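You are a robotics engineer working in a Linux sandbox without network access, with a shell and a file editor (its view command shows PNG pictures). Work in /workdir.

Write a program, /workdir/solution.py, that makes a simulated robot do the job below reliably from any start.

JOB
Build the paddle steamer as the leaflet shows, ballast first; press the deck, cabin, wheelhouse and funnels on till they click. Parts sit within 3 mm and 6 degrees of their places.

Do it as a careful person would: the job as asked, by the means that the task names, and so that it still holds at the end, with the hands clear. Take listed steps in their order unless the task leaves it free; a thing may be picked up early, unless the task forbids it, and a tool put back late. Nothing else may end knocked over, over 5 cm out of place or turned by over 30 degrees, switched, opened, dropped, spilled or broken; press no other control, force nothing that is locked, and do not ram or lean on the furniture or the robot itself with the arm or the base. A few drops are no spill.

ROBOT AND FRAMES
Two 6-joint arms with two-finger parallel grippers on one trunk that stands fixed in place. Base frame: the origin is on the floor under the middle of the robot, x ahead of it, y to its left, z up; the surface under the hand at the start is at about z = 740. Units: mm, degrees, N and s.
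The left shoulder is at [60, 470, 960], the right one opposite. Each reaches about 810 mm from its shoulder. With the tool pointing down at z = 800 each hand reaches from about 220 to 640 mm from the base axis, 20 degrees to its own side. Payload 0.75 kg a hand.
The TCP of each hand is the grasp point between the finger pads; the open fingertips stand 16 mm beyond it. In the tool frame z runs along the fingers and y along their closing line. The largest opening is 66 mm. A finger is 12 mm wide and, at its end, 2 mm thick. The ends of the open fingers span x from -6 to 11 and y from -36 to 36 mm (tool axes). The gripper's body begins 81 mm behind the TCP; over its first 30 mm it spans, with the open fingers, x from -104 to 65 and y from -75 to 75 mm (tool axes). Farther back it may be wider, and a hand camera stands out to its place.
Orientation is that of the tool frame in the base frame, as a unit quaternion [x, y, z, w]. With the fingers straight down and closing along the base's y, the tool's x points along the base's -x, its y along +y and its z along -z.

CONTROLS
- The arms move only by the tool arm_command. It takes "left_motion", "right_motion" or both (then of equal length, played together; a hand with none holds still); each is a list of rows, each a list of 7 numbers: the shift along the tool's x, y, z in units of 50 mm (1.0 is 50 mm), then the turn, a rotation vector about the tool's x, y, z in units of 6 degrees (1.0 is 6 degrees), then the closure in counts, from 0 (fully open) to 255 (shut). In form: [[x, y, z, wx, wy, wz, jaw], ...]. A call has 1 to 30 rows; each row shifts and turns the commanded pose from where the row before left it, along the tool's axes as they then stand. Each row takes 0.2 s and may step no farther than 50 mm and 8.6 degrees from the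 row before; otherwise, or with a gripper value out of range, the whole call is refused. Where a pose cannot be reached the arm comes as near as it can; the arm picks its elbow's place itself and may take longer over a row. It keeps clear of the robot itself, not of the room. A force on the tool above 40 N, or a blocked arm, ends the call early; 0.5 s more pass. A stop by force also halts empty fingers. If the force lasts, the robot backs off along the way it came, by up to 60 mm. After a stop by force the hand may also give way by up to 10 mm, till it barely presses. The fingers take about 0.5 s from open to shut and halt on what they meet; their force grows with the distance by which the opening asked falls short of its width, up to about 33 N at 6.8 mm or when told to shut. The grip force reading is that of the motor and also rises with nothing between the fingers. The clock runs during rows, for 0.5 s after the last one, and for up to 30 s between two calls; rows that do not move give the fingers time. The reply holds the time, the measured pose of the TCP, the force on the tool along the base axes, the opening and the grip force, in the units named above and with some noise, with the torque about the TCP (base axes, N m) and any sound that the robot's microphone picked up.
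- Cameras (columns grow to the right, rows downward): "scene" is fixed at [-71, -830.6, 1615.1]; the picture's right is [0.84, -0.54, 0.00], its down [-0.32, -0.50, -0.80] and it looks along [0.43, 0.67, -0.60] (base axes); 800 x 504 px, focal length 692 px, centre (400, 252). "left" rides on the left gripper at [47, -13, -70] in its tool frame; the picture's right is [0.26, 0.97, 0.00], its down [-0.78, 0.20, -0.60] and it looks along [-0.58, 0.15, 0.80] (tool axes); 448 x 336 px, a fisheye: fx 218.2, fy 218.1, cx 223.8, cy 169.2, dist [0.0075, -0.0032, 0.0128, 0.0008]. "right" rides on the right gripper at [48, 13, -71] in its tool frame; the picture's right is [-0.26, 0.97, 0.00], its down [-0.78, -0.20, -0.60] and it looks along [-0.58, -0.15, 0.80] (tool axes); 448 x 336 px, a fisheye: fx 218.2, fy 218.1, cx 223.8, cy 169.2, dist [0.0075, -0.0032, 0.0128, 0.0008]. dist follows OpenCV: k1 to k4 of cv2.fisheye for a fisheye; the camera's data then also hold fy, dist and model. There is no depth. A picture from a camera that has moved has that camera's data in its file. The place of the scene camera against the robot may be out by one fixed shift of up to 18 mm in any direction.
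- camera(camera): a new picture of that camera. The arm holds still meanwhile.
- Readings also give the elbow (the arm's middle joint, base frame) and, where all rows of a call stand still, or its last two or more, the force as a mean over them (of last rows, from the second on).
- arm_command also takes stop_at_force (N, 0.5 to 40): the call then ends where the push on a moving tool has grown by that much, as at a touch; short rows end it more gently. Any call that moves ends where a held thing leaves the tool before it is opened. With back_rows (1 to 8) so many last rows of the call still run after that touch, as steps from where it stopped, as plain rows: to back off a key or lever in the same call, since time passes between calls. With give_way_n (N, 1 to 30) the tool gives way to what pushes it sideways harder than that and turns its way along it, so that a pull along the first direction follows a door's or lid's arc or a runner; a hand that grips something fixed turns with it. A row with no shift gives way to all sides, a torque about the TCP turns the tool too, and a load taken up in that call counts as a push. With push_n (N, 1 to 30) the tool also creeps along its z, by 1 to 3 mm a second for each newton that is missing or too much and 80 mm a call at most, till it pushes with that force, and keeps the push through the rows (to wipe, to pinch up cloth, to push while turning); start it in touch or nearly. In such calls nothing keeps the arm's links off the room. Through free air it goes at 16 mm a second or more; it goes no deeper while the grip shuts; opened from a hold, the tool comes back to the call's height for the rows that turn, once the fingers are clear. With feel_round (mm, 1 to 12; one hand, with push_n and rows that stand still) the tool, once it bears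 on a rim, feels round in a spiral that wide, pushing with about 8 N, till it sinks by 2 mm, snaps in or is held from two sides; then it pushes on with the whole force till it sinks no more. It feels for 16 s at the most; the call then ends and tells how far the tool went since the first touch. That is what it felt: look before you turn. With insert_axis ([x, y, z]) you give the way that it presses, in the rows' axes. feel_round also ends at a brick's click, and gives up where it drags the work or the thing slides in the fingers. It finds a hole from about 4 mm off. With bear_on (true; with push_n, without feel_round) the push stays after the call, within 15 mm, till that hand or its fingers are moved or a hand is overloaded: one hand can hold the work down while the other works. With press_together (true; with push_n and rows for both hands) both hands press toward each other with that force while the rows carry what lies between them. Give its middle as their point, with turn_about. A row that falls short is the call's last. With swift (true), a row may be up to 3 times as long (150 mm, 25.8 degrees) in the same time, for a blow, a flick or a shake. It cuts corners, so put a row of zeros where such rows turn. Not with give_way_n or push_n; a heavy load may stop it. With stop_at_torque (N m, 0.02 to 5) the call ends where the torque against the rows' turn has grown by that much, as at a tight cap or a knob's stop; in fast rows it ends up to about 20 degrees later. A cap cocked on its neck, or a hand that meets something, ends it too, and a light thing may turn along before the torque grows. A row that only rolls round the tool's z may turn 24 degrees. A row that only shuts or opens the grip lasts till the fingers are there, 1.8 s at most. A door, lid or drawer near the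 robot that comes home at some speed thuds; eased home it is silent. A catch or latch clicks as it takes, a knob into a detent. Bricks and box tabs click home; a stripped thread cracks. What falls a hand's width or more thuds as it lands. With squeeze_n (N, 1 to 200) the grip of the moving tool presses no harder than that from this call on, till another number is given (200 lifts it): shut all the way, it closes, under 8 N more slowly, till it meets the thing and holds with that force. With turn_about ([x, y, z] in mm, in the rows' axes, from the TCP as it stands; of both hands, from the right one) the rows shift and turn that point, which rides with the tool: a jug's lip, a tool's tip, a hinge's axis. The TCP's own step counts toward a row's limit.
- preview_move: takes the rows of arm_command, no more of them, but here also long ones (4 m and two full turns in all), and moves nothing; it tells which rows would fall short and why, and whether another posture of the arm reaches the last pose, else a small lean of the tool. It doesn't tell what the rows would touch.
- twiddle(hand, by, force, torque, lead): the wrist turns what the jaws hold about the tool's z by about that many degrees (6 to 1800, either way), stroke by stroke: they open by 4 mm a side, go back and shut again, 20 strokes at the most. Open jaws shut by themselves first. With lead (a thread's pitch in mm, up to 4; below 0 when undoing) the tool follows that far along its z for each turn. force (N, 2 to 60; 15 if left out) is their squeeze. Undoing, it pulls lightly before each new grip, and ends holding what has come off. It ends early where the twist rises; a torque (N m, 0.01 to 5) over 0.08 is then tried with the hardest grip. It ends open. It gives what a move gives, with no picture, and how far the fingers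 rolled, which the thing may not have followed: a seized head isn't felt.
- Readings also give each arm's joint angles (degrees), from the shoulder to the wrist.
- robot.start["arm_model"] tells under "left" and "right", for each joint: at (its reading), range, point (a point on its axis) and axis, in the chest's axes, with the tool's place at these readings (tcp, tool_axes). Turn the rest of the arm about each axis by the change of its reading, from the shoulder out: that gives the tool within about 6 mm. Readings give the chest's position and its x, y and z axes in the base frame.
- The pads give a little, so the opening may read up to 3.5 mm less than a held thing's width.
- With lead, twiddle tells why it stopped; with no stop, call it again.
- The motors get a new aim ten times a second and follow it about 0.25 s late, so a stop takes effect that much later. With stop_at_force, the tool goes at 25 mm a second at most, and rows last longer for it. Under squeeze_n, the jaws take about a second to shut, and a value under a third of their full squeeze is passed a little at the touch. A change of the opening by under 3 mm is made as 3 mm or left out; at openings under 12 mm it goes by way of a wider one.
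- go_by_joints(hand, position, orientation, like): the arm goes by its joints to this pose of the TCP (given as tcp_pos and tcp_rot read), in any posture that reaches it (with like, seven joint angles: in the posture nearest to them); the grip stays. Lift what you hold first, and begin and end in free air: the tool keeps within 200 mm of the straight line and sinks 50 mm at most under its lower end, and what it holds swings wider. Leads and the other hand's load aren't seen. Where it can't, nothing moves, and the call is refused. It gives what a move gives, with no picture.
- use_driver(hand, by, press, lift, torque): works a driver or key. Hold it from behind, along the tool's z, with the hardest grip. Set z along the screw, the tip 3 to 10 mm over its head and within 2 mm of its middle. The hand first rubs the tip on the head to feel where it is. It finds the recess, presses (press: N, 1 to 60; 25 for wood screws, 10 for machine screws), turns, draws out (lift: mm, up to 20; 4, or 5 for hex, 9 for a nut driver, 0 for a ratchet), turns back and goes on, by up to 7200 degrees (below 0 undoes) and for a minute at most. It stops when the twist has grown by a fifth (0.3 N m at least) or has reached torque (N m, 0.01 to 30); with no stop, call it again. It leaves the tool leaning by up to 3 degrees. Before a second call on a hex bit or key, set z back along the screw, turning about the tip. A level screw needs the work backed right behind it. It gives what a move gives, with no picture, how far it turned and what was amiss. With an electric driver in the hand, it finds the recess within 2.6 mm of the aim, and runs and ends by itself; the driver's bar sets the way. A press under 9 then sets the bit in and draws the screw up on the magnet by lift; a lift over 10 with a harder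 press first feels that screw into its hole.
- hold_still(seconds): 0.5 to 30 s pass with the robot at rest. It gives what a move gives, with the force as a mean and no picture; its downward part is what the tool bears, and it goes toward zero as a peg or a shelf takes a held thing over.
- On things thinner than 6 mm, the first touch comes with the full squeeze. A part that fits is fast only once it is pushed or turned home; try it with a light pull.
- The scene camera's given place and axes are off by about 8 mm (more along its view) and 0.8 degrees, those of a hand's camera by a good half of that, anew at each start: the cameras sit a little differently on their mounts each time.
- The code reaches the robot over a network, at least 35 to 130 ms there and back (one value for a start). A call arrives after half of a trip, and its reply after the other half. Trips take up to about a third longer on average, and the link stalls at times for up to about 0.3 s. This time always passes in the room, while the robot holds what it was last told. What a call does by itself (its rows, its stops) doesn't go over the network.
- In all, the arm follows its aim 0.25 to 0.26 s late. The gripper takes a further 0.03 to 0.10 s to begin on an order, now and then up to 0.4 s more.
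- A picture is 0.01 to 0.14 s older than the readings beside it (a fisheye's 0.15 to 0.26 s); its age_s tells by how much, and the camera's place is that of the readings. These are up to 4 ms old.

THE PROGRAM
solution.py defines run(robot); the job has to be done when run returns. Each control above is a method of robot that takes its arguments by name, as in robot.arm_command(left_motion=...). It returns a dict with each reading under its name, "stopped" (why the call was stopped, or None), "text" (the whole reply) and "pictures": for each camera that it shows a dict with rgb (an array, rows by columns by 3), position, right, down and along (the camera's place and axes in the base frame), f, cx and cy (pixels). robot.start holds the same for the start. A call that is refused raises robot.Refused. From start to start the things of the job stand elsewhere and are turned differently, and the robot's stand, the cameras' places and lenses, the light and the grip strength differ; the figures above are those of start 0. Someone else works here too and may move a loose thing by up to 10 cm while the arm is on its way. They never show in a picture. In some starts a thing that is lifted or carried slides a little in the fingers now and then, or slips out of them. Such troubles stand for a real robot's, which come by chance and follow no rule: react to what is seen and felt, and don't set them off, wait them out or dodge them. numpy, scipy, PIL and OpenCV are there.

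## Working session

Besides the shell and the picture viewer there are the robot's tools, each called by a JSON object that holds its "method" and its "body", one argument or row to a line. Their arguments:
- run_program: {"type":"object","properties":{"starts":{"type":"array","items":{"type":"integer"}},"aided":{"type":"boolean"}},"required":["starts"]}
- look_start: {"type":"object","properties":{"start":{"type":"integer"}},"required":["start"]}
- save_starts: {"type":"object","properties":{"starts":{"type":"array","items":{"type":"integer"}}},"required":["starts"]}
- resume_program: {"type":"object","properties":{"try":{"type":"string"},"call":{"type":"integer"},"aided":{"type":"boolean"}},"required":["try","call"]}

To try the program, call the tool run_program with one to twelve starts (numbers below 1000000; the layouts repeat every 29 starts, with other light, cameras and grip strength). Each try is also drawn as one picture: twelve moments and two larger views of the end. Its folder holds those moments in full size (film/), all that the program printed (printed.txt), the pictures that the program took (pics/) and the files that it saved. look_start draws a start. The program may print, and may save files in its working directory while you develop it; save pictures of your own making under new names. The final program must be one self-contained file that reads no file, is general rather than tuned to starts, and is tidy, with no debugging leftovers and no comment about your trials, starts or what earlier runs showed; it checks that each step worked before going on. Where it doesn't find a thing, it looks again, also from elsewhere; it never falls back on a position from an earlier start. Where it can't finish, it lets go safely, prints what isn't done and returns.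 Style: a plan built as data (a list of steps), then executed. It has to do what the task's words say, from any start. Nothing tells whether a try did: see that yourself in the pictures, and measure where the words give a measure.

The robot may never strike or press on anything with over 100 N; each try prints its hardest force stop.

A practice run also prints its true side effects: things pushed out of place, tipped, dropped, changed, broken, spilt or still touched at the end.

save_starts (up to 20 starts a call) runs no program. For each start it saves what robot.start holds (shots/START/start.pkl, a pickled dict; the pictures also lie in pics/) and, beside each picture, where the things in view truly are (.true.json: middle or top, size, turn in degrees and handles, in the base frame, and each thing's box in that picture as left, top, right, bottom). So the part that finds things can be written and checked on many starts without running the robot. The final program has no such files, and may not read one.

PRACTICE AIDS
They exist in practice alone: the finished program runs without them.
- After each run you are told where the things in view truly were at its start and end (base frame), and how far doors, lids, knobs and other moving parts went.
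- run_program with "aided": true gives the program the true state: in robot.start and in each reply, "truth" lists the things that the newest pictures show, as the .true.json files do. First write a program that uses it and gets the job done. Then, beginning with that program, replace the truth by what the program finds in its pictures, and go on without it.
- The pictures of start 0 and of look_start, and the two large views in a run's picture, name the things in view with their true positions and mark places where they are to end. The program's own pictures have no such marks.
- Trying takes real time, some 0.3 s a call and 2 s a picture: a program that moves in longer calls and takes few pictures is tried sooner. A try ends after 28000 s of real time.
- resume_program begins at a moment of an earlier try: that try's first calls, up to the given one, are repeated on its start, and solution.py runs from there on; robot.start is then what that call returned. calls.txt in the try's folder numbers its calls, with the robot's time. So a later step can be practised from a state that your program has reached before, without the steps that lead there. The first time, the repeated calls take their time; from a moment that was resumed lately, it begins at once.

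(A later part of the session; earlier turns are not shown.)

```bash
cd /workdir && cat src/g_arm.py src/h_room.py src/j_scan.py
```

```text
# ---------------------------------------------------------------- the arms

SHOULDER = np.array([60.0, 470, 960])
UPPER_ARM, FOREARM, HAND = np.array([60.0, 0, 300]), 299.7, 199.6
JOINT_AXES = (Z, Y, Y, X, Y, X)
JOINT_RANGES = np.array([[-168, 168], [-95, 64], [30, 168], [-120, 120], [13, 119], [-169, 169]])
LINK_WEIGHTS = np.array([0, 7.75, 3.14, 4.02, 1.13, 5.4])      # N
SAG = np.array([0, 0.175, 0.16, 0.55, 0.25, 0])                # degrees that each joint gives per N m
FRICTION = np.array([0.28, 0.69, 0.43, 0.11, 0.07, 0.27])      # degrees by which each joint trails its command
WIDEST = 66.0
DOWN = np.diag([-1.0, 1, -1])


class Mishap(Exception):
    """Something did not go as planned; the step is tried afresh."""


class Impasse(Exception):
    """Trying again will not help."""


class Arm:
    """One arm with its gripper and camera. Its poses and joint angles are the true ones, as far as they are known."""

    def __init__(self, robot, name):
        self.robot, self.name = robot, name
        self.side = 1 if name == "left" else -1
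        self.shoulder = SHOULDER * [1, self.side, 1]
        self.offsets = np.zeros(6)          # true joint angles less the ones read
        self.jaw, self.parked = 0, False
        self.load = self.grip = self.pinch = None   # the thing in the fingers, its pose in the tool's axes, and how it is held
        self.plumb = Z                      # which way was down, in the tool's axes, when it was taken
        self.tries, self.clicked = 0, False         # how often it was offered up since, and whether it was heard to click
        self.note(robot.start)
        self.mount = inverse(self.tool) @ camera_pose(robot.start["pictures"][name])
        self.gains = np.ones(3)             # the camera's white balance
        self.command = None                 # unknown until the arm is given an absolute pose

    # Kinematics; these take one posture or a stack of them.

    def chain(self, joints):
        """The tool's pose, and the axis and place of each joint."""
        angles = np.asarray(joints, float) - [0, 0, 90, 0, 0, 0]
        rotation, place, axes, places = np.eye(3), self.shoulder, [], []
        for number, (axis, link) in enumerate(zip(JOINT_AXES, (0 * X, UPPER_ARM, FOREARM * X, 0 * X, 0 * X, HAND * X))):
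            rotation = rotation @ turns(axis, angles[..., number])
            axes.append(rotation @ axis)
            places.append(place + 0 * axes[-1])
            place = place + rotation @ link
        return pose(place, rotation @ turn(Y * 90)), np.stack(axes, -2), np.stack(places, -2)

    def pose_at(self, joints):
        return self.chain(joints)[0]

    def slopes(self, joints, point):
        """How a point of the tool shifts and the tool turns for a degree of each joint."""
        tool, axes, places = self.chain(joints)
        return np.c_[np.radians(np.cross(axes, apply(tool, point) - places)), axes].T

    def joints_for(self, tool):
        """The joint angles for a tool pose; NaN where it is too far."""
        wrist = tool[..., :3, 3] - HAND * tool[..., :3, 2] - self.shoulder
        span, upper = np.linalg.norm(wrist, axis=-1), np.linalg.norm(UPPER_ARM)
        with np.errstate(invalid="ignore"):
            rise = np.arccos((upper ** 2 + span ** 2 - FOREARM ** 2) / (2 * upper * span))
            bend = np.arccos((span ** 2 - upper ** 2 - FOREARM ** 2) / (2 * upper * FOREARM))
        crank = np.arctan2(UPPER_ARM[0], UPPER_ARM[2])
        waist = np.degrees(np.arctan2(wrist[..., 1], wrist[..., 0]))
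        shoulder, elbow = np.degrees(np.arccos(wrist[..., 2] / span) - rise - crank), np.degrees(bend + crank)
        rest = (turns(Z, waist) @ turns(Y, shoulder + elbow - 90)).swapaxes(-1, -2) @ tool[..., :3, :3] @ turn(Y * -90)
        hand = np.degrees([np.arctan2(rest[..., 1, 0], -rest[..., 2, 0]), np.arccos(rest[..., 0, 0].clip(-1, 1)),
                           np.arctan2(rest[..., 0, 1], rest[..., 0, 2])])
        return np.stack([waist, shoulder, elbow, *hand], -1)

    def strain(self, tool):
        """How awkward a pose is: 0 for an easy one, infinite for one out of reach."""
        joints = self.joints_for(tool)
        room = np.minimum(joints - JOINT_RANGES[:, 0], JOINT_RANGES[:, 1] - joints)
        return np.where((room > 0).all(-1), (np.clip(1 - room / [10, 10, 28, 50, 20, 10], 0, 1) ** 2).sum(-1), np.inf)

    def command_for(self, joints, direction=0, push=0):
        """The pose to command for these angles, allowing for gravity, friction and a downward push."""
        tool, axes, places = self.chain(joints)
        centres = np.array([places[0], places[1] + 0.7 * (places[2] - places[1]), places[2] + 0.35 * (places[3] - places[2]),
                            places[2] + 0.85 * (places[3] - places[2]), apply(tool, [0, 0, -155]), apply(tool, [15, 0, -95])])
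        levers = np.einsum("ja,jla->jl", axes, np.cross(np.vstack([centres, tool[:3, 3]]) - places[:, None], -Z)) / 1000
        load = np.triu(levers[:, :6]) @ LINK_WEIGHTS - 1.55 * push * levers[:, 6]
        friction = FRICTION * [1, abs(load[1]) / 7, 1, 1, 1, 1]
        return self.pose_at(joints - self.offsets + direction * friction - SAG * load)

    # Readings

    def note(self, reply):
        """Takes in a reply. The angles are read coarsely, so the tool's read pose refines them."""
        self.angles, self.gap = list(reply[self.name + "_joint angles"]), reply[self.name + "_finger_gap"]
        self.clicked |= "snap" in reply["text"]
        coarse = np.delete(self.angles, 2) * [-self.side, 1, 1, -self.side, 1, -self.side]
        read = pose(reply[self.name + "_tcp_pos"], Rotation.from_quat(reply[self.name + "_tcp_rot"]).as_matrix())
        slopes, error = self.slopes(coarse, (0, 0, 0)), difference(read, self.pose_at(coarse))
        self.read = coarse + slopes.T @ np.linalg.solve(slopes @ slopes.T + 3 * np.eye(6), error)
        if self.load:
            self.load.frame = self.tool @ self.grip

    @property
    def joints(self):
        return self.read + self.offsets

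    @property
    def tool(self):
        return self.pose_at(self.joints)

    def snap(self):
        view = View(self.robot.camera(camera=self.name)["pictures"][self.name], self.gains)
        view.arm, view.read, view.gap = self, self.read, self.gap
        return self.placed(view)

    def placed(self, view):
        """Gives one of this arm's pictures the camera pose that the present calibration implies."""
        tool = self.pose_at(view.read + self.offsets)
        view.place(tool @ self.mount, fingers(view.gap, 0.4), tool)
        return view

    # Motion

    def send(self, rows):
        for first in range(0, len(rows), 30):
            motion = [[float(value) for value in row] for row in rows[first:first + 30]]
            reply = self.robot.arm_command(**{self.name + "_motion": motion})
            self.note(reply)
            if reply["stopped"] or "out of reach" in reply["text"]:
                self.command = None
                raise Mishap(f"the {self.name} arm fell short: {reply['stopped'] or 'out of reach'}")

    def anchor(self):
        """Rows are steps from the last command, of which long ways lose track: sets it to where the arm is."""
        self.command = self.command_for(self.joints)
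        with suppress(self.robot.Refused):
            self.note(self.robot.go_by_joints(hand=self.name, position=self.command[:3, 3].tolist(), like=self.angles,
                                              orientation=Rotation.from_matrix(self.command[:3, :3]).as_quat().tolist()))

    def rows_to(self, command):
        step, self.command = inverse(self.command) @ command, command
        rotation = turn_vector(step)
        count = int(max(np.linalg.norm(step[:3, 3]) / 49, np.linalg.norm(rotation) / 8.5)) + 1
        return [[*step[:3, 3] @ turn(rotation * k / count) / (50 * count), *rotation / (6 * count), self.jaw]
                for k in range(count)]

    def follow(self, path):
        """Goes through a list of postures, and then eases off so that the joints do not creep on."""
        if self.command is None:
            self.anchor()
        rows, turning, direction, self.parked = [], self.joints, np.zeros(6), False
        for joints in [*path, path[-1]]:
            moved = abs(joints - turning) > 0.025
            direction, turning = np.where(moved, np.sign(joints - turning), direction), np.where(moved, joints, turning)
            rows += self.rows_to(self.command_for(joints, direction))
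        self.send(rows + self.rows_to(self.command_for(path[-1])))

    def line(self, start, end, pace):
        """The postures along a straight way between two poses, slowing down at its end."""
        change = difference(end, start)
        count = int(max(np.linalg.norm(change[:3]) / pace, np.linalg.norm(change[3:]) / 6)) + 1
        shares = [*np.arange(1, count) / count, 1 - 0.3 / count, 1]
        path = self.joints_for(np.array([nudged(start, change * share) for share in shares]))
        if np.isnan(path).any() or abs(np.diff(path, axis=0)).max() > 90:
            raise Mishap(f"the {self.name} arm cannot go straight there")
        return list(path)

    def slide(self, tool, pace=12):
        self.follow(self.line(self.tool, tool, pace))

    def press(self):
        """Pushes straight down, ever harder, till something is heard to snap home."""
        joints = self.joints
        with suppress(Mishap):      # the robot's own force limit may end the push
            for push in range(10, 46, 5):
                if not self.clicked:
                    self.send(self.rows_to(self.command_for(joints, 0, push)) + [[0] * 6 + [self.jaw]])
                    trace("press", "", push=push, F=np.array(_R.last[self.name + "_force"]), went=difference(self.tool, self.pose_at(joints)))  # DEV
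        self.follow([self.joints])

    def settle(self, tool, point=(0, 0, 0), tolerance=0.45, tries=3):
        """Takes out what is left of the error at a point of the tool, above all sideways.

        Small steps are left to the wrist, whose joints stick least.
        """
        slack, missed = np.array([tolerance, tolerance, 2, 1, 1, 1]), np.zeros(6)
        for _ in range(tries):
            joints, now = self.joints, self.tool
            error = np.r_[apply(tool, point) - apply(now, point), difference(tool, now)[3:]] / slack
            if abs(error).max() < 1:
                break
            slopes, reluctance = self.slopes(joints, point) / slack[:, None], np.array([30, 15, 15, 0.1, 0.1, 0.1])
            for _ in range(2):
                step = np.linalg.solve(slopes.T @ slopes + np.diag(reluctance), slopes.T @ error)
                reluctance = np.where(abs(step) < FRICTION * [0.3, 0.2, 0.3, 0, 0, 0.5], 1e9, 0.1)
            extra = np.where(missed * step > 0, 0.6 * missed, 0)
            self.follow([joints + (step + extra) / 2, joints + step + extra])
            missed = np.clip(joints + step + extra - self.joints, -0.3, 0.3)

    def set_opening(self, opening, at_once=True):
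        self.jaw = int(round(255 * np.clip(1 - opening / WIDEST, 0, 1)))
        if at_once:
            self.send([[0] * 6 + [self.jaw]] * 2)
# ---------------------------------------------------------------- what is where

TABLE = 740.0
TABLE_FROM, TABLE_TO = np.array([170, -680]), np.array([870, 680])
PLINTH = (183, 850)             # how far forward and how high the robot's own body reaches
COLUMN = (120, 960)             # the radius and height of the column under each shoulder
WOBBLE = doubt(0.8, 0.25)       # of a calibrated camera's pose
BODY = np.array([[-104, 65], [-75, 75], [-230, -81]])
CAMERA_BOX = np.array([[20, 72], [-40, 40], [-81, -62]])


@dataclass(eq=False)
class Thing:
    kind: Kind
    frame: np.ndarray
    covariance: np.ndarray = field(default_factory=lambda: doubt(2, 2))
    score: float = 2            # how well the pictures bear it out

    @property
    def solid(self):
        return self.kind.shape, self.frame

    @property
    def middle(self):
        return self.kind.middle(self.frame)

    @property
    def skin(self):
        return apply(self.frame, self.kind.skin)

    @property
    def level(self):
        return self.frame[2, 3] + self.kind.platform[1]

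    @property
    def outward(self):
        """The level directions out over each side of its platform."""
        outline = self.kind.platform[0]
        return np.cross(unit(np.c_[np.roll(outline, -1, 0) - outline, np.zeros(len(outline))]), Z) @ self.frame[:3, :3].T

    def beyond(self, points):
        """How far the points lie beyond each side of its platform."""
        outline, outward = self.kind.platform[0], self.outward[:, :2]
        corners = apply(self.frame, np.c_[outline, np.zeros(len(outline))])[:, :2]
        return points[..., :2] @ outward.T - (corners * outward).sum(1)

    def overlaps(self, other):
        near = np.linalg.norm(self.middle - other.middle) < self.kind.shape.radius + other.kind.shape.radius
        return near and (cKDTree(self.skin).query(other.skin)[0] < 4).mean() > 0.35


def gripper_corners(tools, openings):
    """For each tool pose, sixteen corners of the fingers and then those of the gripper's body."""
    boxes = [[(x0, x1), (-y, y), (z,)] for z, x0, x1, _, y in FINGER[[3, 5, 6, 7]]]
    boxes += [*BODY[:2], np.linspace(*BODY[2], 4)], CAMERA_BOX
    corners = np.array([corner for box in boxes for corner in itertools.product(*box)])
    spread = Y * np.sign(corners) * (np.arange(len(corners)) < 16)[:, None]
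    return apply(tools, corners + spread * np.reshape(openings, (-1, 1, 1)) / 2)


def clearance(tools, openings, points, enough=30):
    """For each tool pose, how near the gripper comes to the points, on its way in along its fingers too."""
    result = np.full(len(tools), float(enough))
    for number, (tool, half) in enumerate(zip(tools, np.broadcast_to(openings, len(tools)) / 2)):
        x, y, z = tool[:3, :3].T @ (points - tool[:3, 3]).T
        near = (z < 16 + enough) & (abs(y) < 75 + enough) & (abs(x + 16) < 88 + enough) & (z > BODY[2, 0] - enough)
        if near.any():
            x, y, z = x[near], abs(y[near]), z[near]
            back, front, outer = (np.interp(z, FINGER[:, 0], FINGER[:, column]) for column in (1, 2, 4))
            gaps = [np.max([back - x, x - front, half - y, y - half - outer, z - 16], 0)]
            gaps += [np.max([box[0, 0] - x, x - box[0, 1], y - box[1, 1], z - box[2, 1]], 0) for box in (BODY, CAMERA_BOX)]
            result[number] = min(enough, np.min(gaps))
    return result


class Room:
    def __init__(self):
        self.boards, self.leaflet = [], []
        self.stands = []        # that parts were taken from
        self.loose = []         # parts that lie about
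        self.boat = []          # the hull, and the parts fitted so far
        self.held = []
        self.failed = []        # tool poses at which taking or leaving a part did not work

    @property
    def things(self):
        return [*self.leaflet, *self.loose, *self.boat, *self.held]

    def lying(self, kind):
        """The loose parts of a kind, the surest first."""
        return sorted((thing for thing in self.loose if thing.kind is kind), key=lambda thing: -thing.score)

    def wanted(self, kind):
        return kind.count - sum(thing.kind is kind for thing in self.boat + self.held)

    def add(self, thing):
        """Takes a new find in among the loose parts, unless surer ones rule it out."""
        rivals = [other for other in self.things if other.overlaps(thing)]
        if thing.score > thing.kind.least - 0.3 and all(other in self.loose and other.score < thing.score for other in rivals):
            self.loose = [other for other in self.loose if other not in rivals] + [thing]
            extra = self.lying(thing.kind)[self.wanted(thing.kind):]
            self.loose = [other for other in self.loose if other not in extra]

    def obstacles(self, but=None):
        things = self.leaflet + self.stands + self.loose + self.boat
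        return np.vstack([np.zeros((1, 3))] + [thing.skin for thing in things if thing is not but])

    @property
    def platforms(self):
        return [thing for thing in self.boards + self.boat if thing.kind.platform]

    def ground(self, points, margin=0):
        """The height of the table, or of a board or the boat, under the points."""
        height = np.full(np.shape(points)[:-1], TABLE)
        for thing in self.platforms:
            height = np.where(thing.beyond(points).max(-1) < margin, np.maximum(height, thing.level), height)
        return height

    def headroom(self, points):
        """How far the lowest of the points is above the ground, or above the robot's own body."""
        x, y, z = np.moveaxis(points, -1, 0)
        robot = np.maximum((x < PLINTH[0]) * PLINTH[1], (np.hypot(x - SHOULDER[0], abs(y) - SHOULDER[1]) < COLUMN[0]) * COLUMN[1])
        return (z - np.maximum(robot, self.ground(points, 2))).min(-1)

    def move_boat(self, frame):
        change = frame @ inverse(self.boat[0].frame)
        for thing in self.boat:
            thing.frame = change @ thing.frame
# ---------------------------------------------------------------- keeping track of the loose parts

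SEARCH_ORDER = ("hull", "deck", "cabin", "wheelhouse", "wheel", "lifebuoy", "funnel", "barrel", "mast", "pennant",
                "funnel top", "ballast")
GOOD = 1.2          # a score that leaves no doubt


def cover(view, kind, frame, others):
    """How well the colours bear out a part at a pose (-1 to 1), and the share of it that the picture can show."""
    corners = view.project(apply(frame, kind.shape.corners))
    step = max(0.8, np.ptp(corners, axis=0).max() / 45)
    grid = np.stack(np.meshgrid(*(np.arange(a - 4 * step, b + 5 * step, step) for a, b in zip(corners.min(0), corners.max(0)))), -1)
    pixels = grid.reshape(-1, 2)
    rays = view.rays(pixels)
    depth, paints, _ = cast(view.eye, rays, [(kind.shape, frame)])
    other_depth, other_paints, _ = cast(view.eye, rays, others)
    clear, inside = view.shows(pixels) & (sample(view.open, pixels) > 0.5), np.isfinite(depth)
    shown = inside & clear & (depth < other_depth)
    filled = binary_fill_holes(inside.reshape(grid.shape[:2])).astype(np.uint8)
    ring = (cv2.dilate(filled, np.ones((9, 9))) > filled).ravel() & clear & (other_paints != kind.paint)
    telling = shown & (paints != "mirror")
    own = view.likeness(pixels[telling], paints[telling]) @ (other_paints[telling] != kind.paint) / (telling.sum() + 1)
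    spill = 0.25 if kind.paint == "tan" else sample(view.like(kind.paint), pixels[ring]).sum() / (ring.sum() + 1)
    return own - spill, shown.sum() / (inside.sum() + 1)


def about_middle(kind, frame, covariance):
    """The covariance of a part's pose, from that of a frame at its middle."""
    arm = lever(frame[:3, 3] - kind.middle(frame))
    return arm @ covariance @ arm.T


def weigh(room, views, kind, guess, covariance, schedule=MEDIUM, but=None):
    """Fits a part to the pictures, and scores it by its edges and its colours."""
    others = [thing.solid for thing in room.things if thing is not but and thing.score > thing.kind.least]
    found = fit(views, [(kind.shape, pose())], guess, about_middle(kind, guess, covariance), schedule, others,
                WOBBLE if len(views) > 1 else None, 160 * max(1, kind.shape.radius / 30))
    covers, shares = np.array([cover(view, kind, found.frame, others) for view in views]).T
    score = found.quality + covers @ shares / (shares.sum() + 1e-6) - 0.3 * max(0, 1.3 - shares.sum())
    return Thing(kind, found.frame, found.covariance, score)


def best_views(views, point, radius):
    """The pictures, three at the most, that show the surroundings of a point best."""
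    around = point + 0.6 * radius * np.array([X, Y, -X, -Y, 0 * X])
    worth = [(view.shows(view.project(around)) * sample(view.open, view.project(around))).mean()
             / np.linalg.norm(point - view.eye) for view in views]
    return [views[number] for number in np.argsort(worth)[::-1][:3] if worth[number] > 1 / 650]


def patches(room, view, kind):
    """The patches of a kind's paint, of about its size, that nothing known explains: promise, middle pixel and radius."""
    mask, gap, speck = (view.like(kind.paint) * view.open > 0.5).astype(np.uint8), 5, 2
    if kind.paint == "tan":         # the table has the same colour, but lacks the sharp shading
        mask, gap, speck = cv2.erode(mask, np.ones((5, 5))) * (view.crispness() > 0.4), 25, 11
    for thing in room.things:
        if thing.score > thing.kind.least and (thing.kind.paint != "tan" or kind.paint in ("tan", "brown")):
            drawn = silhouette(thing.kind, thing.frame, lambda points: view.project(points).clip(-999, 999), mask.shape)
            mask *= cv2.dilate(drawn, np.ones((7, 7))) == 0
    mask = cv2.morphologyEx(cv2.morphologyEx(mask, cv2.MORPH_CLOSE, np.ones((gap, gap))), cv2.MORPH_OPEN, np.ones((speck, speck)))
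    found = []
    for outline in cv2.findContours(mask, cv2.RETR_EXTERNAL, cv2.CHAIN_APPROX_NONE)[0]:
        middle, radius = cv2.minEnclosingCircle(outline)
        spot = view.on_level(middle, TABLE + 20)
        scale = np.linalg.norm(spot - view.eye) / view.focal[0]
        share = cv2.contourArea(cv2.convexHull(outline)) * scale ** 2 / kind.bulk
        if (0.2 < share < 4 and scale < 1.6 and angle_between(view.eye - spot, Z) < 55
                and (spot[:2] > TABLE_FROM).all() and (spot[:2] < TABLE_TO).all()):
            crisp = np.percentile(sample(view.crispness(), outline[:, 0]), 30)
            found.append((crisp * min(share, 0.8, 1.2 / share) / scale, np.array(middle), radius * scale))
    return found


def footings(room, view, kind, pixel, rest):
    """The heights, and leans over a board's edge, at which a part seen at that pixel may lie."""
    height = kind.middle(kind.resting(turn(rest), 0 * Z))[2]
    found = [(TABLE, None)] * bool(room.ground(view.on_level(pixel, TABLE + height), -15) == TABLE)
    for thing in room.platforms:
        spot = view.on_level(pixel, thing.level + height)
        beyond = thing.beyond(spot)
        if beyond.max() < 10 and room.ground(spot, -8) < thing.level + 3:
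            found.append((thing.level, None))
        if thing in room.boards and -10 < beyond.max() < kind.shape.radius + 8:
            found.append((TABLE, turn(np.cross(Z, thing.outward[beyond.argmax()]) * np.degrees(BOARD / 1.3 / kind.shape.radius))))
        if thing in room.boards and beyond.max() < 0 and kind.name == "lifebuoy":
            found.append((thing.level + STAND, None))
    return found


def explain(room, views, view, kind, pixel, span):
    """The likeliest way for a part of that kind to lie where one of the pictures has that pixel."""
    views = list({view: 0, **dict.fromkeys(best_views(views, view.on_level(pixel, TABLE + 20), kind.shape.radius))})[:3]
    found = []
    for rest in kind.rests:
        for ground, lean in footings(room, view, kind, pixel, rest):
            covariance = doubt([5, 5, 0.8], [0.7, 0.7, 15]) if lean is None else doubt([5, 5, 3], [8, 8, 15])
            for guess in guesses(view, kind, pixel, span, ground, rest, np.eye(3) if lean is None else lean):
                found.append(weigh(room, views, kind, guess, covariance))
                found[-1].score -= kind.odd * (rest != kind.rests[0]) + 0.07 * (rest == INVERTED) + 0.04 * (lean is not None)
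    return sorted(found, key=lambda thing: -thing.score)[:1]


def scan(room, views):
    """Looks through the pictures for the parts that are still to be fitted and not well known yet."""
    for kind in (KINDS[name] for name in SEARCH_ORDER):
        tried = []
        while sum(thing.score > GOOD for thing in room.lying(kind)) < room.wanted(kind) and len(tried) < 8:
            options = [(promise, view, pixel, radius) for view in views for promise, pixel, radius in patches(room, view, kind)
                       if not any(view is other and np.linalg.norm(pixel - place) < 6 for other, place in tried)]
            if not options:
                break
            _, view, pixel, radius = max(options, key=lambda option: option[0])
            tried.append((view, pixel))
            for thing in explain(room, views, view, kind, pixel, max(radius, kind.shape.radius) * 0.7):
                room.add(thing)


def review(room, views, target=None):
    """Brings the loose parts up to date with new pictures; the target is worked out afresh."""
    if not views:
        room.loose = [thing for thing in room.loose if thing is not target]
    for thing in [thing for thing in room.loose if thing is not target] + [target] * (target in room.loose):
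        kind, others = thing.kind, [other.solid for other in room.things if other is not thing]
        near = [view for view in views if np.linalg.norm(thing.middle - view.eye) < 200 + kind.shape.radius
                and cover(view, kind, thing.frame, others)[1] > 0.7]
        if thing is target or (near and thing in room.loose):
            room.loose.remove(thing)
            near = near or views
            found = [weigh(room, near, kind, thing.frame, doubt([4, 4, 1], [1.5, 1.5, 5]))]
            if thing is target or found[0].score < kind.least:
                found[0].score -= 0.05
                found += explain(room, near, near[-1], kind, near[-1].project(thing.middle), 0.5 * kind.shape.radius + 5)
            best = max(found, key=lambda thing: thing.score)
            if kind.name == "ballast":      # no picture tells on which side it lies, so what is known of that is kept
                best.frame = min(best.frame, best.frame @ QUARTER_ROLL, key=lambda frame: -abs(frame[:3, 2] @ thing.frame[:3, 2]))
            room.add(best)
    scan(room, views)
```

```bash
cd /workdir && cat src/k_ways.py src/l_survey.py src/m_grips.py src/n_plan.py
```

```text
# ---------------------------------------------------------------- ways through the room

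SIGHT = unit([-0.26, 0.08, 0.96])      # from a camera, in its tool's axes, to where the fingers hide least
LOOKING = np.array([turn(Z * yaw) @ DOWN @ turn(Y * pitch) @ turn(X * roll)
                    for yaw in range(0, 360, 20) for pitch in (-20, 0, 18, 36) for roll in (-24, 0, 24)])


def raised(arm, tool, height):
    """The pose brought up to a height (along the fingers, if they are empty), and drawn in as far as the arm needs."""
    way = Z if arm.load or tool[2, 2] > -0.5 else tool[:3, 2] / tool[2, 2]
    tool = shifted(tool, way * max(0, height - tool[2, 3]))
    inward = unit((arm.shoulder - tool[:3, 3]) * [1, 1, 0])
    tools = shifted(tool, inward * np.array([0, *range(6, 200, 6), *range(-6, -100, -6)])[:, None])
    easy = np.isfinite(arm.strain(tools))
    return tools[easy.argmax()] if easy.any() else None


def travel(room, arm, goal, floor=TABLE + 70, margin=18):
    """Goes up, across and down to a pose, no higher than the things on the way ask for."""
    start, points, best = arm.tool, room.obstacles(), (-np.inf, None)
    tree = cKDTree(points)
    opening = arm.gap if arm.load else max(arm.gap, WIDEST * (1 - arm.jaw / 255))
    for lift in (0, 15, 30, 45, 60, 80, 105, 135, 170):
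        corners = [raised(arm, tool, min(start[2, 3], goal[2, 3]) + lift) for tool in (start, goal)]
        if any(corner is None for corner in corners):
            break
        first, last = (arm.joints_for(corner) for corner in corners)
        count = int((abs(last - first) / [3.5, 4, 6, 7, 7, 7]).max()) + 2
        across = np.linspace(first, last, count)
        tools = arm.pose_at(np.linspace(first, last, 2 * count))
        gripper = gripper_corners(tools, opening)
        spare = [clearance(tools, opening, points).min(), gripper[..., 2].min() - floor + margin, room.headroom(gripper).min() + 8]
        if arm.load:
            swept = apply(tools @ arm.grip, arm.load.kind.skin[::3])
            spare += [tree.query(swept, distance_upper_bound=30)[0].min(), room.headroom(swept).min()]
        best = max(best, (min(spare), (corners, across)), key=lambda entry: entry[0])
        if best[0] >= margin:
            break
    if best[0] < 5:
        raise Mishap(f"no free way for the {arm.name} arm")
    (up, over), across = best[1]
    path = [*(arm.line(start, up, 25) if not np.allclose(start, up) else []), *across]
    path += arm.line(over, goal, 20) if not np.allclose(over, goal) else [across[-1]]
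    arm.follow(path)
    arm.command = None


def viewpoint(room, arm, target, distance, earlier=(), floor=TABLE + 70):
    """The best pose from which the arm's camera sees a point, unlike the earlier ones; None if there is none."""
    reaches = distance * np.array([1, 1.2, 1.45, 1.75])
    sights = arm.mount[:3, 3] + SIGHT * [1, arm.side, 1] * reaches[:, None]
    tools = pose(target - np.einsum("rij,dj->dri", LOOKING, sights), LOOKING)
    costs = arm.strain(tools) + 3 * (reaches[:, None] / distance - 1)
    tools, costs = tools[np.isfinite(costs)], costs[np.isfinite(costs)]
    eyes, corners = apply(tools, arm.mount[None, :3, 3])[:, 0], gripper_corners(tools, WIDEST)
    slant = angle_between(eyes - target, Z)
    costs += (angle_between(tools[:, :3, 2], -Z) / 40) ** 2 + ((slant - 20) / 18) ** 2
    costs += abs(arm.joints_for(tools) - arm.joints).max(1) / 130
    for tool in earlier:
        unlike = np.linalg.norm(turn_vector(tools[:, :3, :3] @ tool[:3, :3].T), axis=1)
        costs += 4 * np.exp(-(unlike / 60) ** 2 - (np.linalg.norm(tools[:, :3, 3] - tool[:3, 3], axis=1) / 200) ** 2)
    allowed = (corners[..., 2].min(1) > floor) & (room.headroom(corners) > 12)
    if not room.leaflet:
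        allowed &= corners[..., 0].max(1) < TABLE_TO[0] - 190
    points = room.obstacles()
    for number in np.flatnonzero(allowed)[np.argsort(costs[allowed])]:
        if clearance(tools[number, None], WIDEST, points)[0] > 22:
            return tools[number]
    return None


def park(room, arm):
    if not arm.parked:
        travel(room, arm, pose([300, 450 * arm.side, TABLE + 210], turn(Z * 60 * -arm.side) @ DOWN))
        arm.parked = True
# ---------------------------------------------------------------- the first look round, and calibration

OFFSET_DOUBT = np.array([1.2, 0.6, 0.6, 3, 2.5, 3])
CELL = 4
TABLE_CELLS = np.stack(np.meshgrid(*(np.arange(a, b, CELL) for a, b in zip(TABLE_FROM, TABLE_TO)), TABLE + BOARD), -1)[:, :, 0]
WOOD = np.array([1.15, 1, 0.74])


def balance_white(arm, views):
    """Sets the camera's gains so that the table's wood has its usual colour."""
    wood = []
    for view in views:
        pixels = view.project(TABLE_CELLS[10:-10, 10:-50])
        colours = sample(view.rgb, pixels[view.shows(pixels) & (sample(view.open, pixels) == 1)])
        hue, saturation, value = cv2.cvtColor(colours[None] / 255, cv2.COLOR_RGB2HSV)[0].T
        wood.append(colours[(abs(hue - 40) < 18) & (saturation > 0.12) & (value > 0.3)])
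    wood = np.vstack(wood)
    arm.gains = arm.gains * WOOD / np.median(wood / wood[:, 1:2], 0)
    for view in views:
        view.develop(arm.gains)


def find_mount(arm, views):
    """Finds how the camera sits on the hand, from where the fingers show in its pictures."""
    for view in views:
        view.frame, view.fingers = arm.mount, []
    about_camera = lever(-arm.mount[:3, 3])
    found = fit(views, [(fingers(views[0].gap), pose())], pose(), about_camera @ doubt(4.5, 0.3) @ about_camera.T,
                ((30, 12), (20, 8), *FAR[2:]), limit=600)
    arm.mount = inverse(found.frame) @ arm.mount
    for view in views:
        arm.placed(view)


def paint_map(views, paint):
    """How much each cell of the table looks like the paint; near pictures count most."""
    total, weight = 0, 1e-3
    for view in views:
        pixels = view.project(TABLE_CELLS)
        clear = view.shows(pixels) * sample(view.open, pixels) * (300 / np.linalg.norm(TABLE_CELLS - view.eye, axis=-1)) ** 4
        total, weight = total + clear * sample(view.like(paint), pixels), weight + clear
    return total / weight


def hull_spot(views):
    red = cv2.blur(paint_map(views, "red"), (110 // CELL, 110 // CELL))
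    return TABLE_CELLS[np.unravel_index(red.argmax(), red.shape)] - BOARD * Z


def find_boards(views):
    teal = cv2.morphologyEx((paint_map(views, "teal") > 0.5).astype(np.uint8), cv2.MORPH_CLOSE, np.ones((3, 3)))
    boards = []
    for outline in cv2.findContours(teal, cv2.RETR_EXTERNAL, cv2.CHAIN_APPROX_SIMPLE)[0]:
        middle, (length, width), yaw = cv2.minAreaRect(outline)
        if min(length, width) * CELL > 180:
            guess = pose([*TABLE_FROM + np.array(middle) * CELL, TABLE], turn(Z * (yaw + 90 * (length > width))))
            found = fit(views, [(KINDS["board"].shape, pose())], guess, doubt([15, 15, 0.1], [0.1, 0.1, 5]), FAR[1:-1],
                        wobble=doubt(2, 0.7), limit=200)
            boards.append(Thing(KINDS["board"], found.frame))
    return boards


def find_leaflet(views):
    """Tries places for the leaflet, and takes the one with most white just within its outline and least just beyond."""
    kind = KINDS["leaflet"]
    foot = [(0, y, 10, 0, y, -20) for y in range(-200, 201, 40)]
    sides = [(0, 198 * side, z, 0, 225 * side, z) for side in (1, -1) for z in (10, 40, 70)]
    probes = apply(spin(Y * 27), np.reshape(foot + sides, (-1, 3)))
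    probes[:, 0] += np.minimum(probes[:, 2], 0)
    probes[:, 2] = np.maximum(probes[:, 2], 0)
    frames = np.array([pose([x, y, TABLE], turn(Z * yaw)) for x in range(560, 840, 10) for y in range(-300, 301, 20)
                       for yaw in range(-12, 13, 4)])
    points, total, weight = apply(frames, probes), 0, 0.1
    for view in views:
        pixels = view.project(points)
        clear = view.shows(pixels) * sample(view.open, pixels) * (300 / np.linalg.norm(points - view.eye, axis=-1)) ** 2
        total, weight = total + clear * sample(view.like("white"), pixels), weight + clear
    white = total / weight
    guess = frames[(white[:, ::2] * (1 - white[:, 1::2])).sum(1).argmax()]
    return Thing(kind, fit(views, [(kind.shape, pose())], guess, doubt([10, 15, 0.1], [0.1, 1, 3]), FAR[1:-1],
                           wobble=doubt(2, 0.7), limit=200).frame)


def sighting(view, landmark, starts, prior, schedule):
    """What one picture tells of a landmark: its pose against the camera, and a weight for the errors of that."""
    solids = [(landmark.kind.shape, pose())]
    found = max((fit([view], solids, start, prior, schedule, limit=300) for start in starts), key=lambda f: f.quality)
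    found = fit([view], solids, found.frame, doubt(15, 5), NEAR, limit=900)
    if found.quality < 0.38 or found.length < 450:
        return []
    arm = lever(found.frame[:3, 3] - view.eye)
    spread = np.linalg.inv(found.evidence + 1e-4 * np.eye(6)) + doubt(0.5, [0.7, 0.7, 0.2]) + arm @ doubt(0.4, 0.1) @ arm.T
    return [(view, landmark, inverse(view.frame) @ found.frame, np.linalg.cholesky(np.linalg.inv(spread)).T)]


def calibrate(arms, sightings):
    """Finds the joints' offsets and the landmarks' places on the table that make all the sightings agree."""
    views, seen, relatives, weights = zip(*sightings)
    landmarks, reads = list(dict.fromkeys(seen)), np.array([view.read for view in views])
    which, owners = [landmarks.index(landmark) for landmark in seen], [arms.index(view.arm) for view in views]

    def unpack(values):
        frames = [nudged(landmark.frame, np.array([x, y, 0, 0, 0, yaw]) * 30)
                  for landmark, (x, y, yaw) in zip(landmarks, values[12:].reshape(-1, 3))]
        return values[:12].reshape(2, 6) * OFFSET_DOUBT, np.array(frames)

    def misses(values):
        offsets, frames = unpack(values)
        cameras = np.array([arm.pose_at(reads + offset) @ arm.mount for arm, offset in zip(arms, offsets)])
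        errors = difference(cameras[owners, np.arange(len(views))] @ relatives, frames[which])
        return np.r_[np.einsum("nij,nj->ni", weights, errors).ravel(), values]

    values = np.zeros(12 + 3 * len(landmarks))
    for loss in ("soft_l1", "cauchy"):
        values = least_squares(misses, values, loss=loss, f_scale=2, max_nfev=30).x
    offsets, frames = unpack(values)
    for arm, offset in zip(arms, offsets):
        arm.offsets = offset
    for landmark, frame in zip(landmarks, frames):
        landmark.frame = frame


def look(room, arm, point, distance, earlier=(), floor=TABLE + 70):
    """Takes a picture of a point, from a side unlike those of the earlier pictures."""
    tool = viewpoint(room, arm, point, distance, [view.fingers[0][1] for view in earlier if view.arm is arm], floor)
    if tool is None:
        raise Mishap(f"the {arm.name} camera cannot look there")
    arm.set_opening(WIDEST, at_once=False)
    travel(room, arm, tool, floor - 5)
    return arm.snap()


def table_spots(arm):
    """Points on an arm's half of the table whose surroundings together cover it."""
    return [np.array([x, y * arm.side, TABLE]) for x, y in ((330, 200), (310, 450), (520, 450), (700, 450), (720, 260), (560, 210))]


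def survey(room, arms):
    """Looks over the whole table with each camera, calibrates the arms, and finds what stands there."""
    views, sightings, hull = [], [], Thing(KINDS["hull"], pose())
    park(room, arms[1])
    for arm in arms:
        for spot in table_spots(arm):
            views.append(look(room, arm, spot, 235, views, TABLE + 125))
        balance_white(arm, views[-6:])
        find_mount(arm, views[-6:])
        hull.frame = pose(hull_spot(views))
        for _ in range(4):
            views.append(look(room, arm, hull.middle, 170, views, TABLE + 95))
            starts = guesses(views[-1], hull.kind, views[-1].project(hull_spot(views[-1:])), 90, TABLE)
            for found in sighting(views[-1], hull, starts, doubt(15, 5), FAR):
                sightings.append(found)
                hull.frame = hull.kind.resting(turn(Z * heading((views[-1].frame @ found[2])[:, 0])),
                                               np.r_[hull.kind.middle(views[-1].frame @ found[2])[:2], TABLE])
        park(room, arm)
    if len(sightings) < 3:
        raise Mishap("the hull was not found")
    calibrate(arms, sightings)
    room.boards = find_boards([view.arm.placed(view) for view in views])
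    calibrate(arms, [found for view in views for landmark in [*room.boards, hull]
                     for found in sighting(view, landmark, [landmark.frame], doubt(4, 1.5), MEDIUM)])
    room.leaflet, room.loose = [find_leaflet([view.arm.placed(view) for view in views])], [hull]
    scan(room, views)
    trace("survey", "", views, [(t.kind.name, t.frame, t.score) for t in room.boards + room.leaflet + room.loose])  # DEV
# ---------------------------------------------------------------- how to take hold of the parts

PAD = np.array([3.4, 0, 16])        # the middle of the fingertips, in the tool's axes
TRIES = 4                           # how often a part is offered up before it is gripped anew
REGRIP = 2.5                        # what it costs to put a part down and take it again
UNSTEADY = {("mast", UPRIGHT), ("wheel", (30, 0, 0)), ("funnel top", ON_SIDE)}      # no part is put down like this


@dataclass
class Pinch:
    """A line along which the fingers can close on a part."""
    centre: tuple
    axis: np.ndarray
    width: float
    depth: float = 5        # how far the fingertips reach beyond the line
    cost: float = 0
    rough: bool = False     # good enough to move the part on the table, not to fit it


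def wall_pinches():
    middle = inset(OUTLINE, 1.75)
    walls = [(a + (b - a) * share, unit(b - a)) for a, b in zip(middle, np.roll(middle, -1, 0))
             for share in ((0.1, 0.25, 0.5, 0.75, 0.9) if np.linalg.norm(b - a) > 100 else (0.5,))]
    return [Pinch((*at, RIM - 9), np.cross(Z, [*along, 0]), 3.5, 6, np.linalg.norm(at + [15, 0]) / 30 - 1.4) for at, along in walls]


def all_round(centre, *details):
    return [Pinch(centre, turn(Z * yaw) @ X, *details) for yaw in range(0, 180, 15)]


PINCHES = {
    "hull": wall_pinches(),
    "ballast": [Pinch((0, 0, 15), Y, 20), Pinch((7, 0, 11), Y, 20, cost=1), Pinch((0, 0, 15), X, 30, rough=True),
                Pinch((0, 4, 11), X, 30, rough=True), Pinch((0, 5, 10), Z, 21, rough=True)],
    "wheel": [Pinch((18, 0, 0), Z, 50.6), Pinch((0, 0, 23.6), X, 52, cost=3, rough=True)],
    "deck": [Pinch((-14, 0, 8), Y, 38.3), Pinch((6, 0, 8), Y, 38.3, cost=0.6), *all_round((78, 0, 9.5), 16.2, 4, 1, True),
             *all_round((-88, 24, 9.5), 8.6, 4, 2.5, True), *all_round((-88, -24, 9.5), 8.6, 4, 2.5, True)],
    "barrel": [Pinch((0, 0, 19), Y, 20.2)],
    "lifebuoy": [Pinch((0, 0, 4.9), Y, 30, depth=3)],
    "cabin": [Pinch((0, 0, 17), Y, 45.5), Pinch((28.3, 0, 36), X, 20.3, 3, 2, True), Pinch((10, 17, 14.6), Z, ROOF, 5, 2, True),
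              Pinch((10, -17, 14.6), Z, ROOF, 5, 2, True), *all_round((-4, 0, 38), 12.7, 4, 1, True)],
    "funnel": [Pinch((0, 0, 26), Y, 20), Pinch((0, 0, 22), Y, 20, 2.5, 1), Pinch((0, 0, 23), Z, 46, 0, 3, True)],
    "wheelhouse": [Pinch((0, 0, 17), Y, 37), Pinch((0, 0, 17), X, 29, cost=0.3), Pinch((0, 8, 15), Z, 30, cost=2, rough=True)],
    "mast": [Pinch((0, 0, 42), Y, 12), Pinch((0, 0, 60), Y, 12, cost=0.3)],
    "funnel top": [Pinch((0, 0, 8.5), Y, 22, depth=4.5)],
    "pennant": [Pinch((0, 0, 13), Y, 12), Pinch((0, 0, 10.9), Z, 21.8, 3, 1, True),
                *(Pinch((0, 0, 14), turn(Z * yaw) @ X, 12, -1, 2, True) for yaw in (-34, 34))],
}


class Grips:
    """All the tool poses, in a part's axes, with which its pinches can be made."""

    def __init__(self, kind):
        frames, pinches = [], []
        for pinch, sign, pitch in itertools.product(PINCHES[kind.name], (1, -1), np.arange(0, 360, 7.5)):
            y, z = sign * pinch.axis, -X if abs(pinch.axis[2]) > 0.5 else -Z
            rotation = np.c_[np.cross(y, z), y, z] @ turn(Y * pitch)
            frames.append(pose(pinch.centre + rotation @ (pinch.depth * Z - PAD), rotation))
            pinches.append(pinch)
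        free = clearance(np.array(frames), np.array([pinch.width + 3 for pinch in pinches]), kind.skin) > 0
        self.frames, self.pinches = np.array(frames)[free], [pinch for pinch, ok in zip(pinches, free) if ok]
        self.widths, self.costs, self.rough = np.array([(pinch.width, pinch.cost, pinch.rough) for pinch in self.pinches]).T


def effort(room, arm, frames, grips, openings, points, fussy=1, rough=False):
    """What it costs to have the tool in each grip on a part in each of the poses; infinite where it cannot be done.

    The points are those of the things in the way; a rough reckoning takes the gripper's body for a ball.
    """
    tilt, slope = (np.degrees(np.arccos(np.clip(-frames[:, 2, :3] @ grips[:, :3, axis].T, -1, 1))) for axis in (2, 1))
    slope, result = abs(slope - 90), np.full(tilt.shape, np.inf)
    row, column = np.nonzero((tilt < 54) & (slope < 26))
    tools = frames[row] @ grips[column]
    costs = arm.strain(tools) + arm.strain(shifted(tools, 15 * Z - 15 * tools[:, :3, 2]))
    costs += fussy * (tilt[row, column] / 50) ** 2 + (slope[row, column] / 22) ** 2
    for failed in room.failed:
        costs += 2 * np.exp(-(((tools - failed) / [0.55, 0.55, 0.55, 20]) ** 2).sum((1, 2)))
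    row, column, tools, costs = (values[np.isfinite(costs)] for values in (row, column, tools, costs))
    corners = gripper_corners(tools, openings[column])
    tips, body = room.headroom(corners[:, :16]), room.headroom(corners[:, 16:])
    costs += np.where((tips > 0.4) & (body > 4), np.exp(-tips / 1.5) + 2 * np.exp(-body / 8), np.inf)
    possible = np.isfinite(costs)
    if rough:
        spare = cKDTree(points[::5]).query(apply(tools[possible], [(-20, 0, -130)])[:, 0], distance_upper_bound=130)[0]
        costs[possible] += np.maximum(130 - spare, 0) / 8
    else:
        spare = clearance(tools[possible], openings[column[possible]], points)
        costs[possible] += np.where(spare > 0.8, 3 * np.exp(-spare / 3.5), np.inf)
    result[row, column] = costs
    return result


def stopovers(room, arm, thing):
    """Poses on the bare table, well within the arm's reach, in which a part can be put down."""
    kind, others = thing.kind, cKDTree(room.obstacles(thing)[:, :2])
    spots = np.array([[x, y * arm.side, TABLE] for x in range(240, 600, 20) for y in range(0, 481, 20)], float)
    worth = np.minimum(others.query(spots[:, :2])[0] - kind.shape.radius, 110)
    worth -= 0.35 * abs(np.linalg.norm((spots - arm.shoulder)[:, :2], axis=1) - 360)
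    attitudes = np.array([kind.resting(turn(Z * yaw) @ turn(rest), 0 * Z) for rest in kind.rests
                          if rest != INVERTED and (kind.name, rest) not in UNSTEADY
                          for yaw in range(0, 360 if kind.folds or rest != UPRIGHT else 1, 15 if kind.folds else 30)])
    corners = kind.shape.corners[ConvexHull(kind.shape.corners).vertices]
    outlines, taken, found = apply(attitudes, np.vstack([corners, kind.skin[::40]])), [], []
    for spot in spots[np.argsort(-worth)]:
        if len(taken) < 3 and all(np.linalg.norm(spot - other) > 70 for other in taken) and room.ground(spot, 20) == TABLE:
            points = outlines + spot
            free = (others.query(points[..., :2])[0] > 25) & (room.ground(points, 10) == TABLE)
            free = (free & (points[..., 0] > TABLE_FROM[0] + 50) & (abs(points[..., 1]) < TABLE_TO[1] - 190)).all(1)
            if free.mean() > 0.3:
                taken.append(spot)
                found += list(shifted(attitudes[free], spot))
    return found


def resting_place(room, arm):
    """The easiest pose in which to leave the part that an arm holds."""
    thing, grip, opening = arm.load, inverse(arm.grip)[None], np.array([arm.pinch.width + 10])
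    frames = np.reshape([stop @ thing.kind.twins() for stop in stopovers(room, arm, thing)], (-1, 4, 4))
    costs = effort(room, arm, frames, grip, opening, room.obstacles(thing))
    if not np.isfinite(costs).any():
        raise Mishap(f"there is no place for the {thing.kind.name}")
    return frames[costs.argmin()]


class Route:
    """The cheapest way to bring a part to its goal, putting it down on the way to grip it anew where that helps."""

    def __init__(self, room, arms, thing, goal, fitting):
        self.room, self.arms, self.thing, self.fitting = room, arms, thing, fitting
        kind = thing.kind
        self.grips, self.twins = Grips(kind), kind.twins()
        self.goals = goal @ self.twins
        self.stops = {arm: stopovers(room, arm, thing) for arm in arms}
        self.onward, self.from_stop = {}, {}
        for arm in arms:
            direct = self.at_goal(arm, self.grips.frames, self.grips.widths, self.grips.rough).min(0)
            at_stops = self.at_stops(arm, self.grips.frames, self.grips.widths).min(1)
            self.onward[arm] = direct + self.grips.costs
            for _ in range(3):
                self.from_stop[arm] = (at_stops + self.onward[arm]).min(1) + REGRIP
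                by_stop = (at_stops + self.from_stop[arm][:, None]).min(0, initial=np.inf)
                self.onward[arm] = np.minimum(direct, by_stop) + self.grips.costs

    def near(self, frame):
        points = self.room.obstacles(self.thing)
        return points[np.linalg.norm(points - frame[:3, 3], axis=1) < 330]

    def at_goal(self, arm, grips, widths, rough):
        costs = effort(self.room, arm, self.goals, grips, widths + 7, self.near(self.goals[0]), 1 + 8 * self.fitting)
        return np.where(rough * self.fitting > 0, np.inf, costs)

    def at_stops(self, arm, grips, widths):
        frames = np.reshape([stop @ self.twins for stop in self.stops[arm]], (-1, 4, 4))
        costs = effort(self.room, arm, frames, grips, widths + 10, self.room.obstacles(self.thing), rough=True)
        return costs.reshape(-1, len(self.twins), len(grips))

    def best_grip(self):
        """The arm to take the part with, the tool's pose for that, and the pinch."""
        frames, best = self.thing.frame @ self.twins, (np.inf,)
        for arm in self.arms:
            useful = np.flatnonzero(np.isfinite(self.onward[arm]))
            costs = effort(self.room, arm, frames, self.grips.frames[useful], self.grips.widths[useful] + 10,
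                           self.near(self.thing.frame)) + self.onward[arm][useful]
            if costs.size and costs.min() < best[0]:
                twin, grip = np.unravel_index(costs.argmin(), costs.shape)
                best = (costs.min(), arm, frames[twin], self.grips.frames[useful[grip]], self.grips.pinches[useful[grip]])
        if len(best) == 1:
            raise Mishap(f"the {self.thing.kind.name} cannot be gripped where it lies")
        self.cost = best[0]  # DEV
        return best[1:]

    def best_destination(self, arm):
        """Where to bring the part as the arm holds it: a pose, and whether that is the goal."""
        grip, width = inverse(arm.grip)[None], np.array([arm.pinch.width])
        direct = self.at_goal(arm, grip, width, arm.pinch.rough)[:, 0] + 100 * (arm.tries >= TRIES)
        by_stop = self.at_stops(arm, grip, width)[..., 0] + self.from_stop[arm][:, None]
        for number in np.argsort(by_stop, None)[:np.sum(by_stop < direct.min())]:
            frame = self.stops[arm][number // len(self.twins)] @ self.twins[number % len(self.twins)]
            if clearance(frame @ grip, width + 10, self.near(frame))[0] > 12:
                return frame, False
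        if np.isinf(direct.min()):
            raise Mishap(f"the {self.thing.kind.name} cannot be brought anywhere as it is held")
        return self.goals[direct.argmin()], True
# ---------------------------------------------------------------- the plan


@dataclass
class Step:
    name: str
    kind: str
    on: str = None          # the earlier step whose part carries this one
    at: tuple = (0, 0, 0)   # its place, in that part's axes
    entry: float = 0        # how far above that place it first meets its socket or peg
    click: bool = False
    turned: tuple = UPRIGHT
    hides: bool = False     # in the fingers, it hides the boat from the camera
    shows: bool = True      # it can still be seen on the finished boat

    @property
    def place(self):
        return pose(self.at, turn(self.turned))


PLAN = [
    Step("hull", "hull", shows=False),
    Step("fore ballast", "ballast", "hull", (BALLAST_BAYS[1], 0, FLOOR), 6.5, shows=False),
    Step("aft ballast", "ballast", "hull", (BALLAST_BAYS[0], 0, FLOOR), 6.5, shows=False),
    Step("paddle wheel", "wheel", "hull", AXLE, 17, turned=ON_SIDE),
    Step("deck", "deck", "hull", (0, 0, DECK), 7, click=True, hides=True),
    Step("port barrel", "barrel", "deck", (44, 22, 0), 6.6),
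    Step("starboard barrel", "barrel", "deck", (44, -22, 0), 6.6),
    Step("port lifebuoy", "lifebuoy", "deck", (-88, 24, 0), 16.2),
    Step("starboard lifebuoy", "lifebuoy", "deck", (-88, -24, 0), 16.2),
    Step("cabin", "cabin", "deck", (-24, 0, 0), 16, click=True),
    Step("aft funnel", "funnel", "cabin", (-31.2, 0, ROOF), 14.8, click=True),
    Step("fore funnel", "funnel", "cabin", (-4, 0, ROOF), 14.8, click=True),
    Step("wheelhouse", "wheelhouse", "cabin", (28.3, 0, ROOF), 9.3, click=True),
    Step("mast", "mast", "deck", (78, 0, 0), 16),
    Step("aft funnel top", "funnel top", "aft funnel", (0, 0, 35.6), 10.4),
    Step("fore funnel top", "funnel top", "fore funnel", (0, 0, 35.6), 10.4),
    Step("pennant", "pennant", "mast", (0, 0, 70.3), 25.7),
]


def berth(room, hull):
    """A place for the hull at which both hands reach it from above, clear of the other parts."""
    places = np.array([pose([x, y, TABLE], turn(Z * -90)) for x in range(260, 321, 10) for y in (-50, -40, -30)])
    others = cKDTree(room.obstacles(hull)[:, :2])
    outlines = apply(places, hull.kind.skin[::5])
    free = others.query(outlines[..., :2])[0].min(1) * (room.ground(outlines, 6).max(1) == TABLE)
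    return places[(np.minimum(free, 45) - 0.3 * np.linalg.norm(places[:, :2, 3] - [280, -40], axis=1)).argmax()]
```

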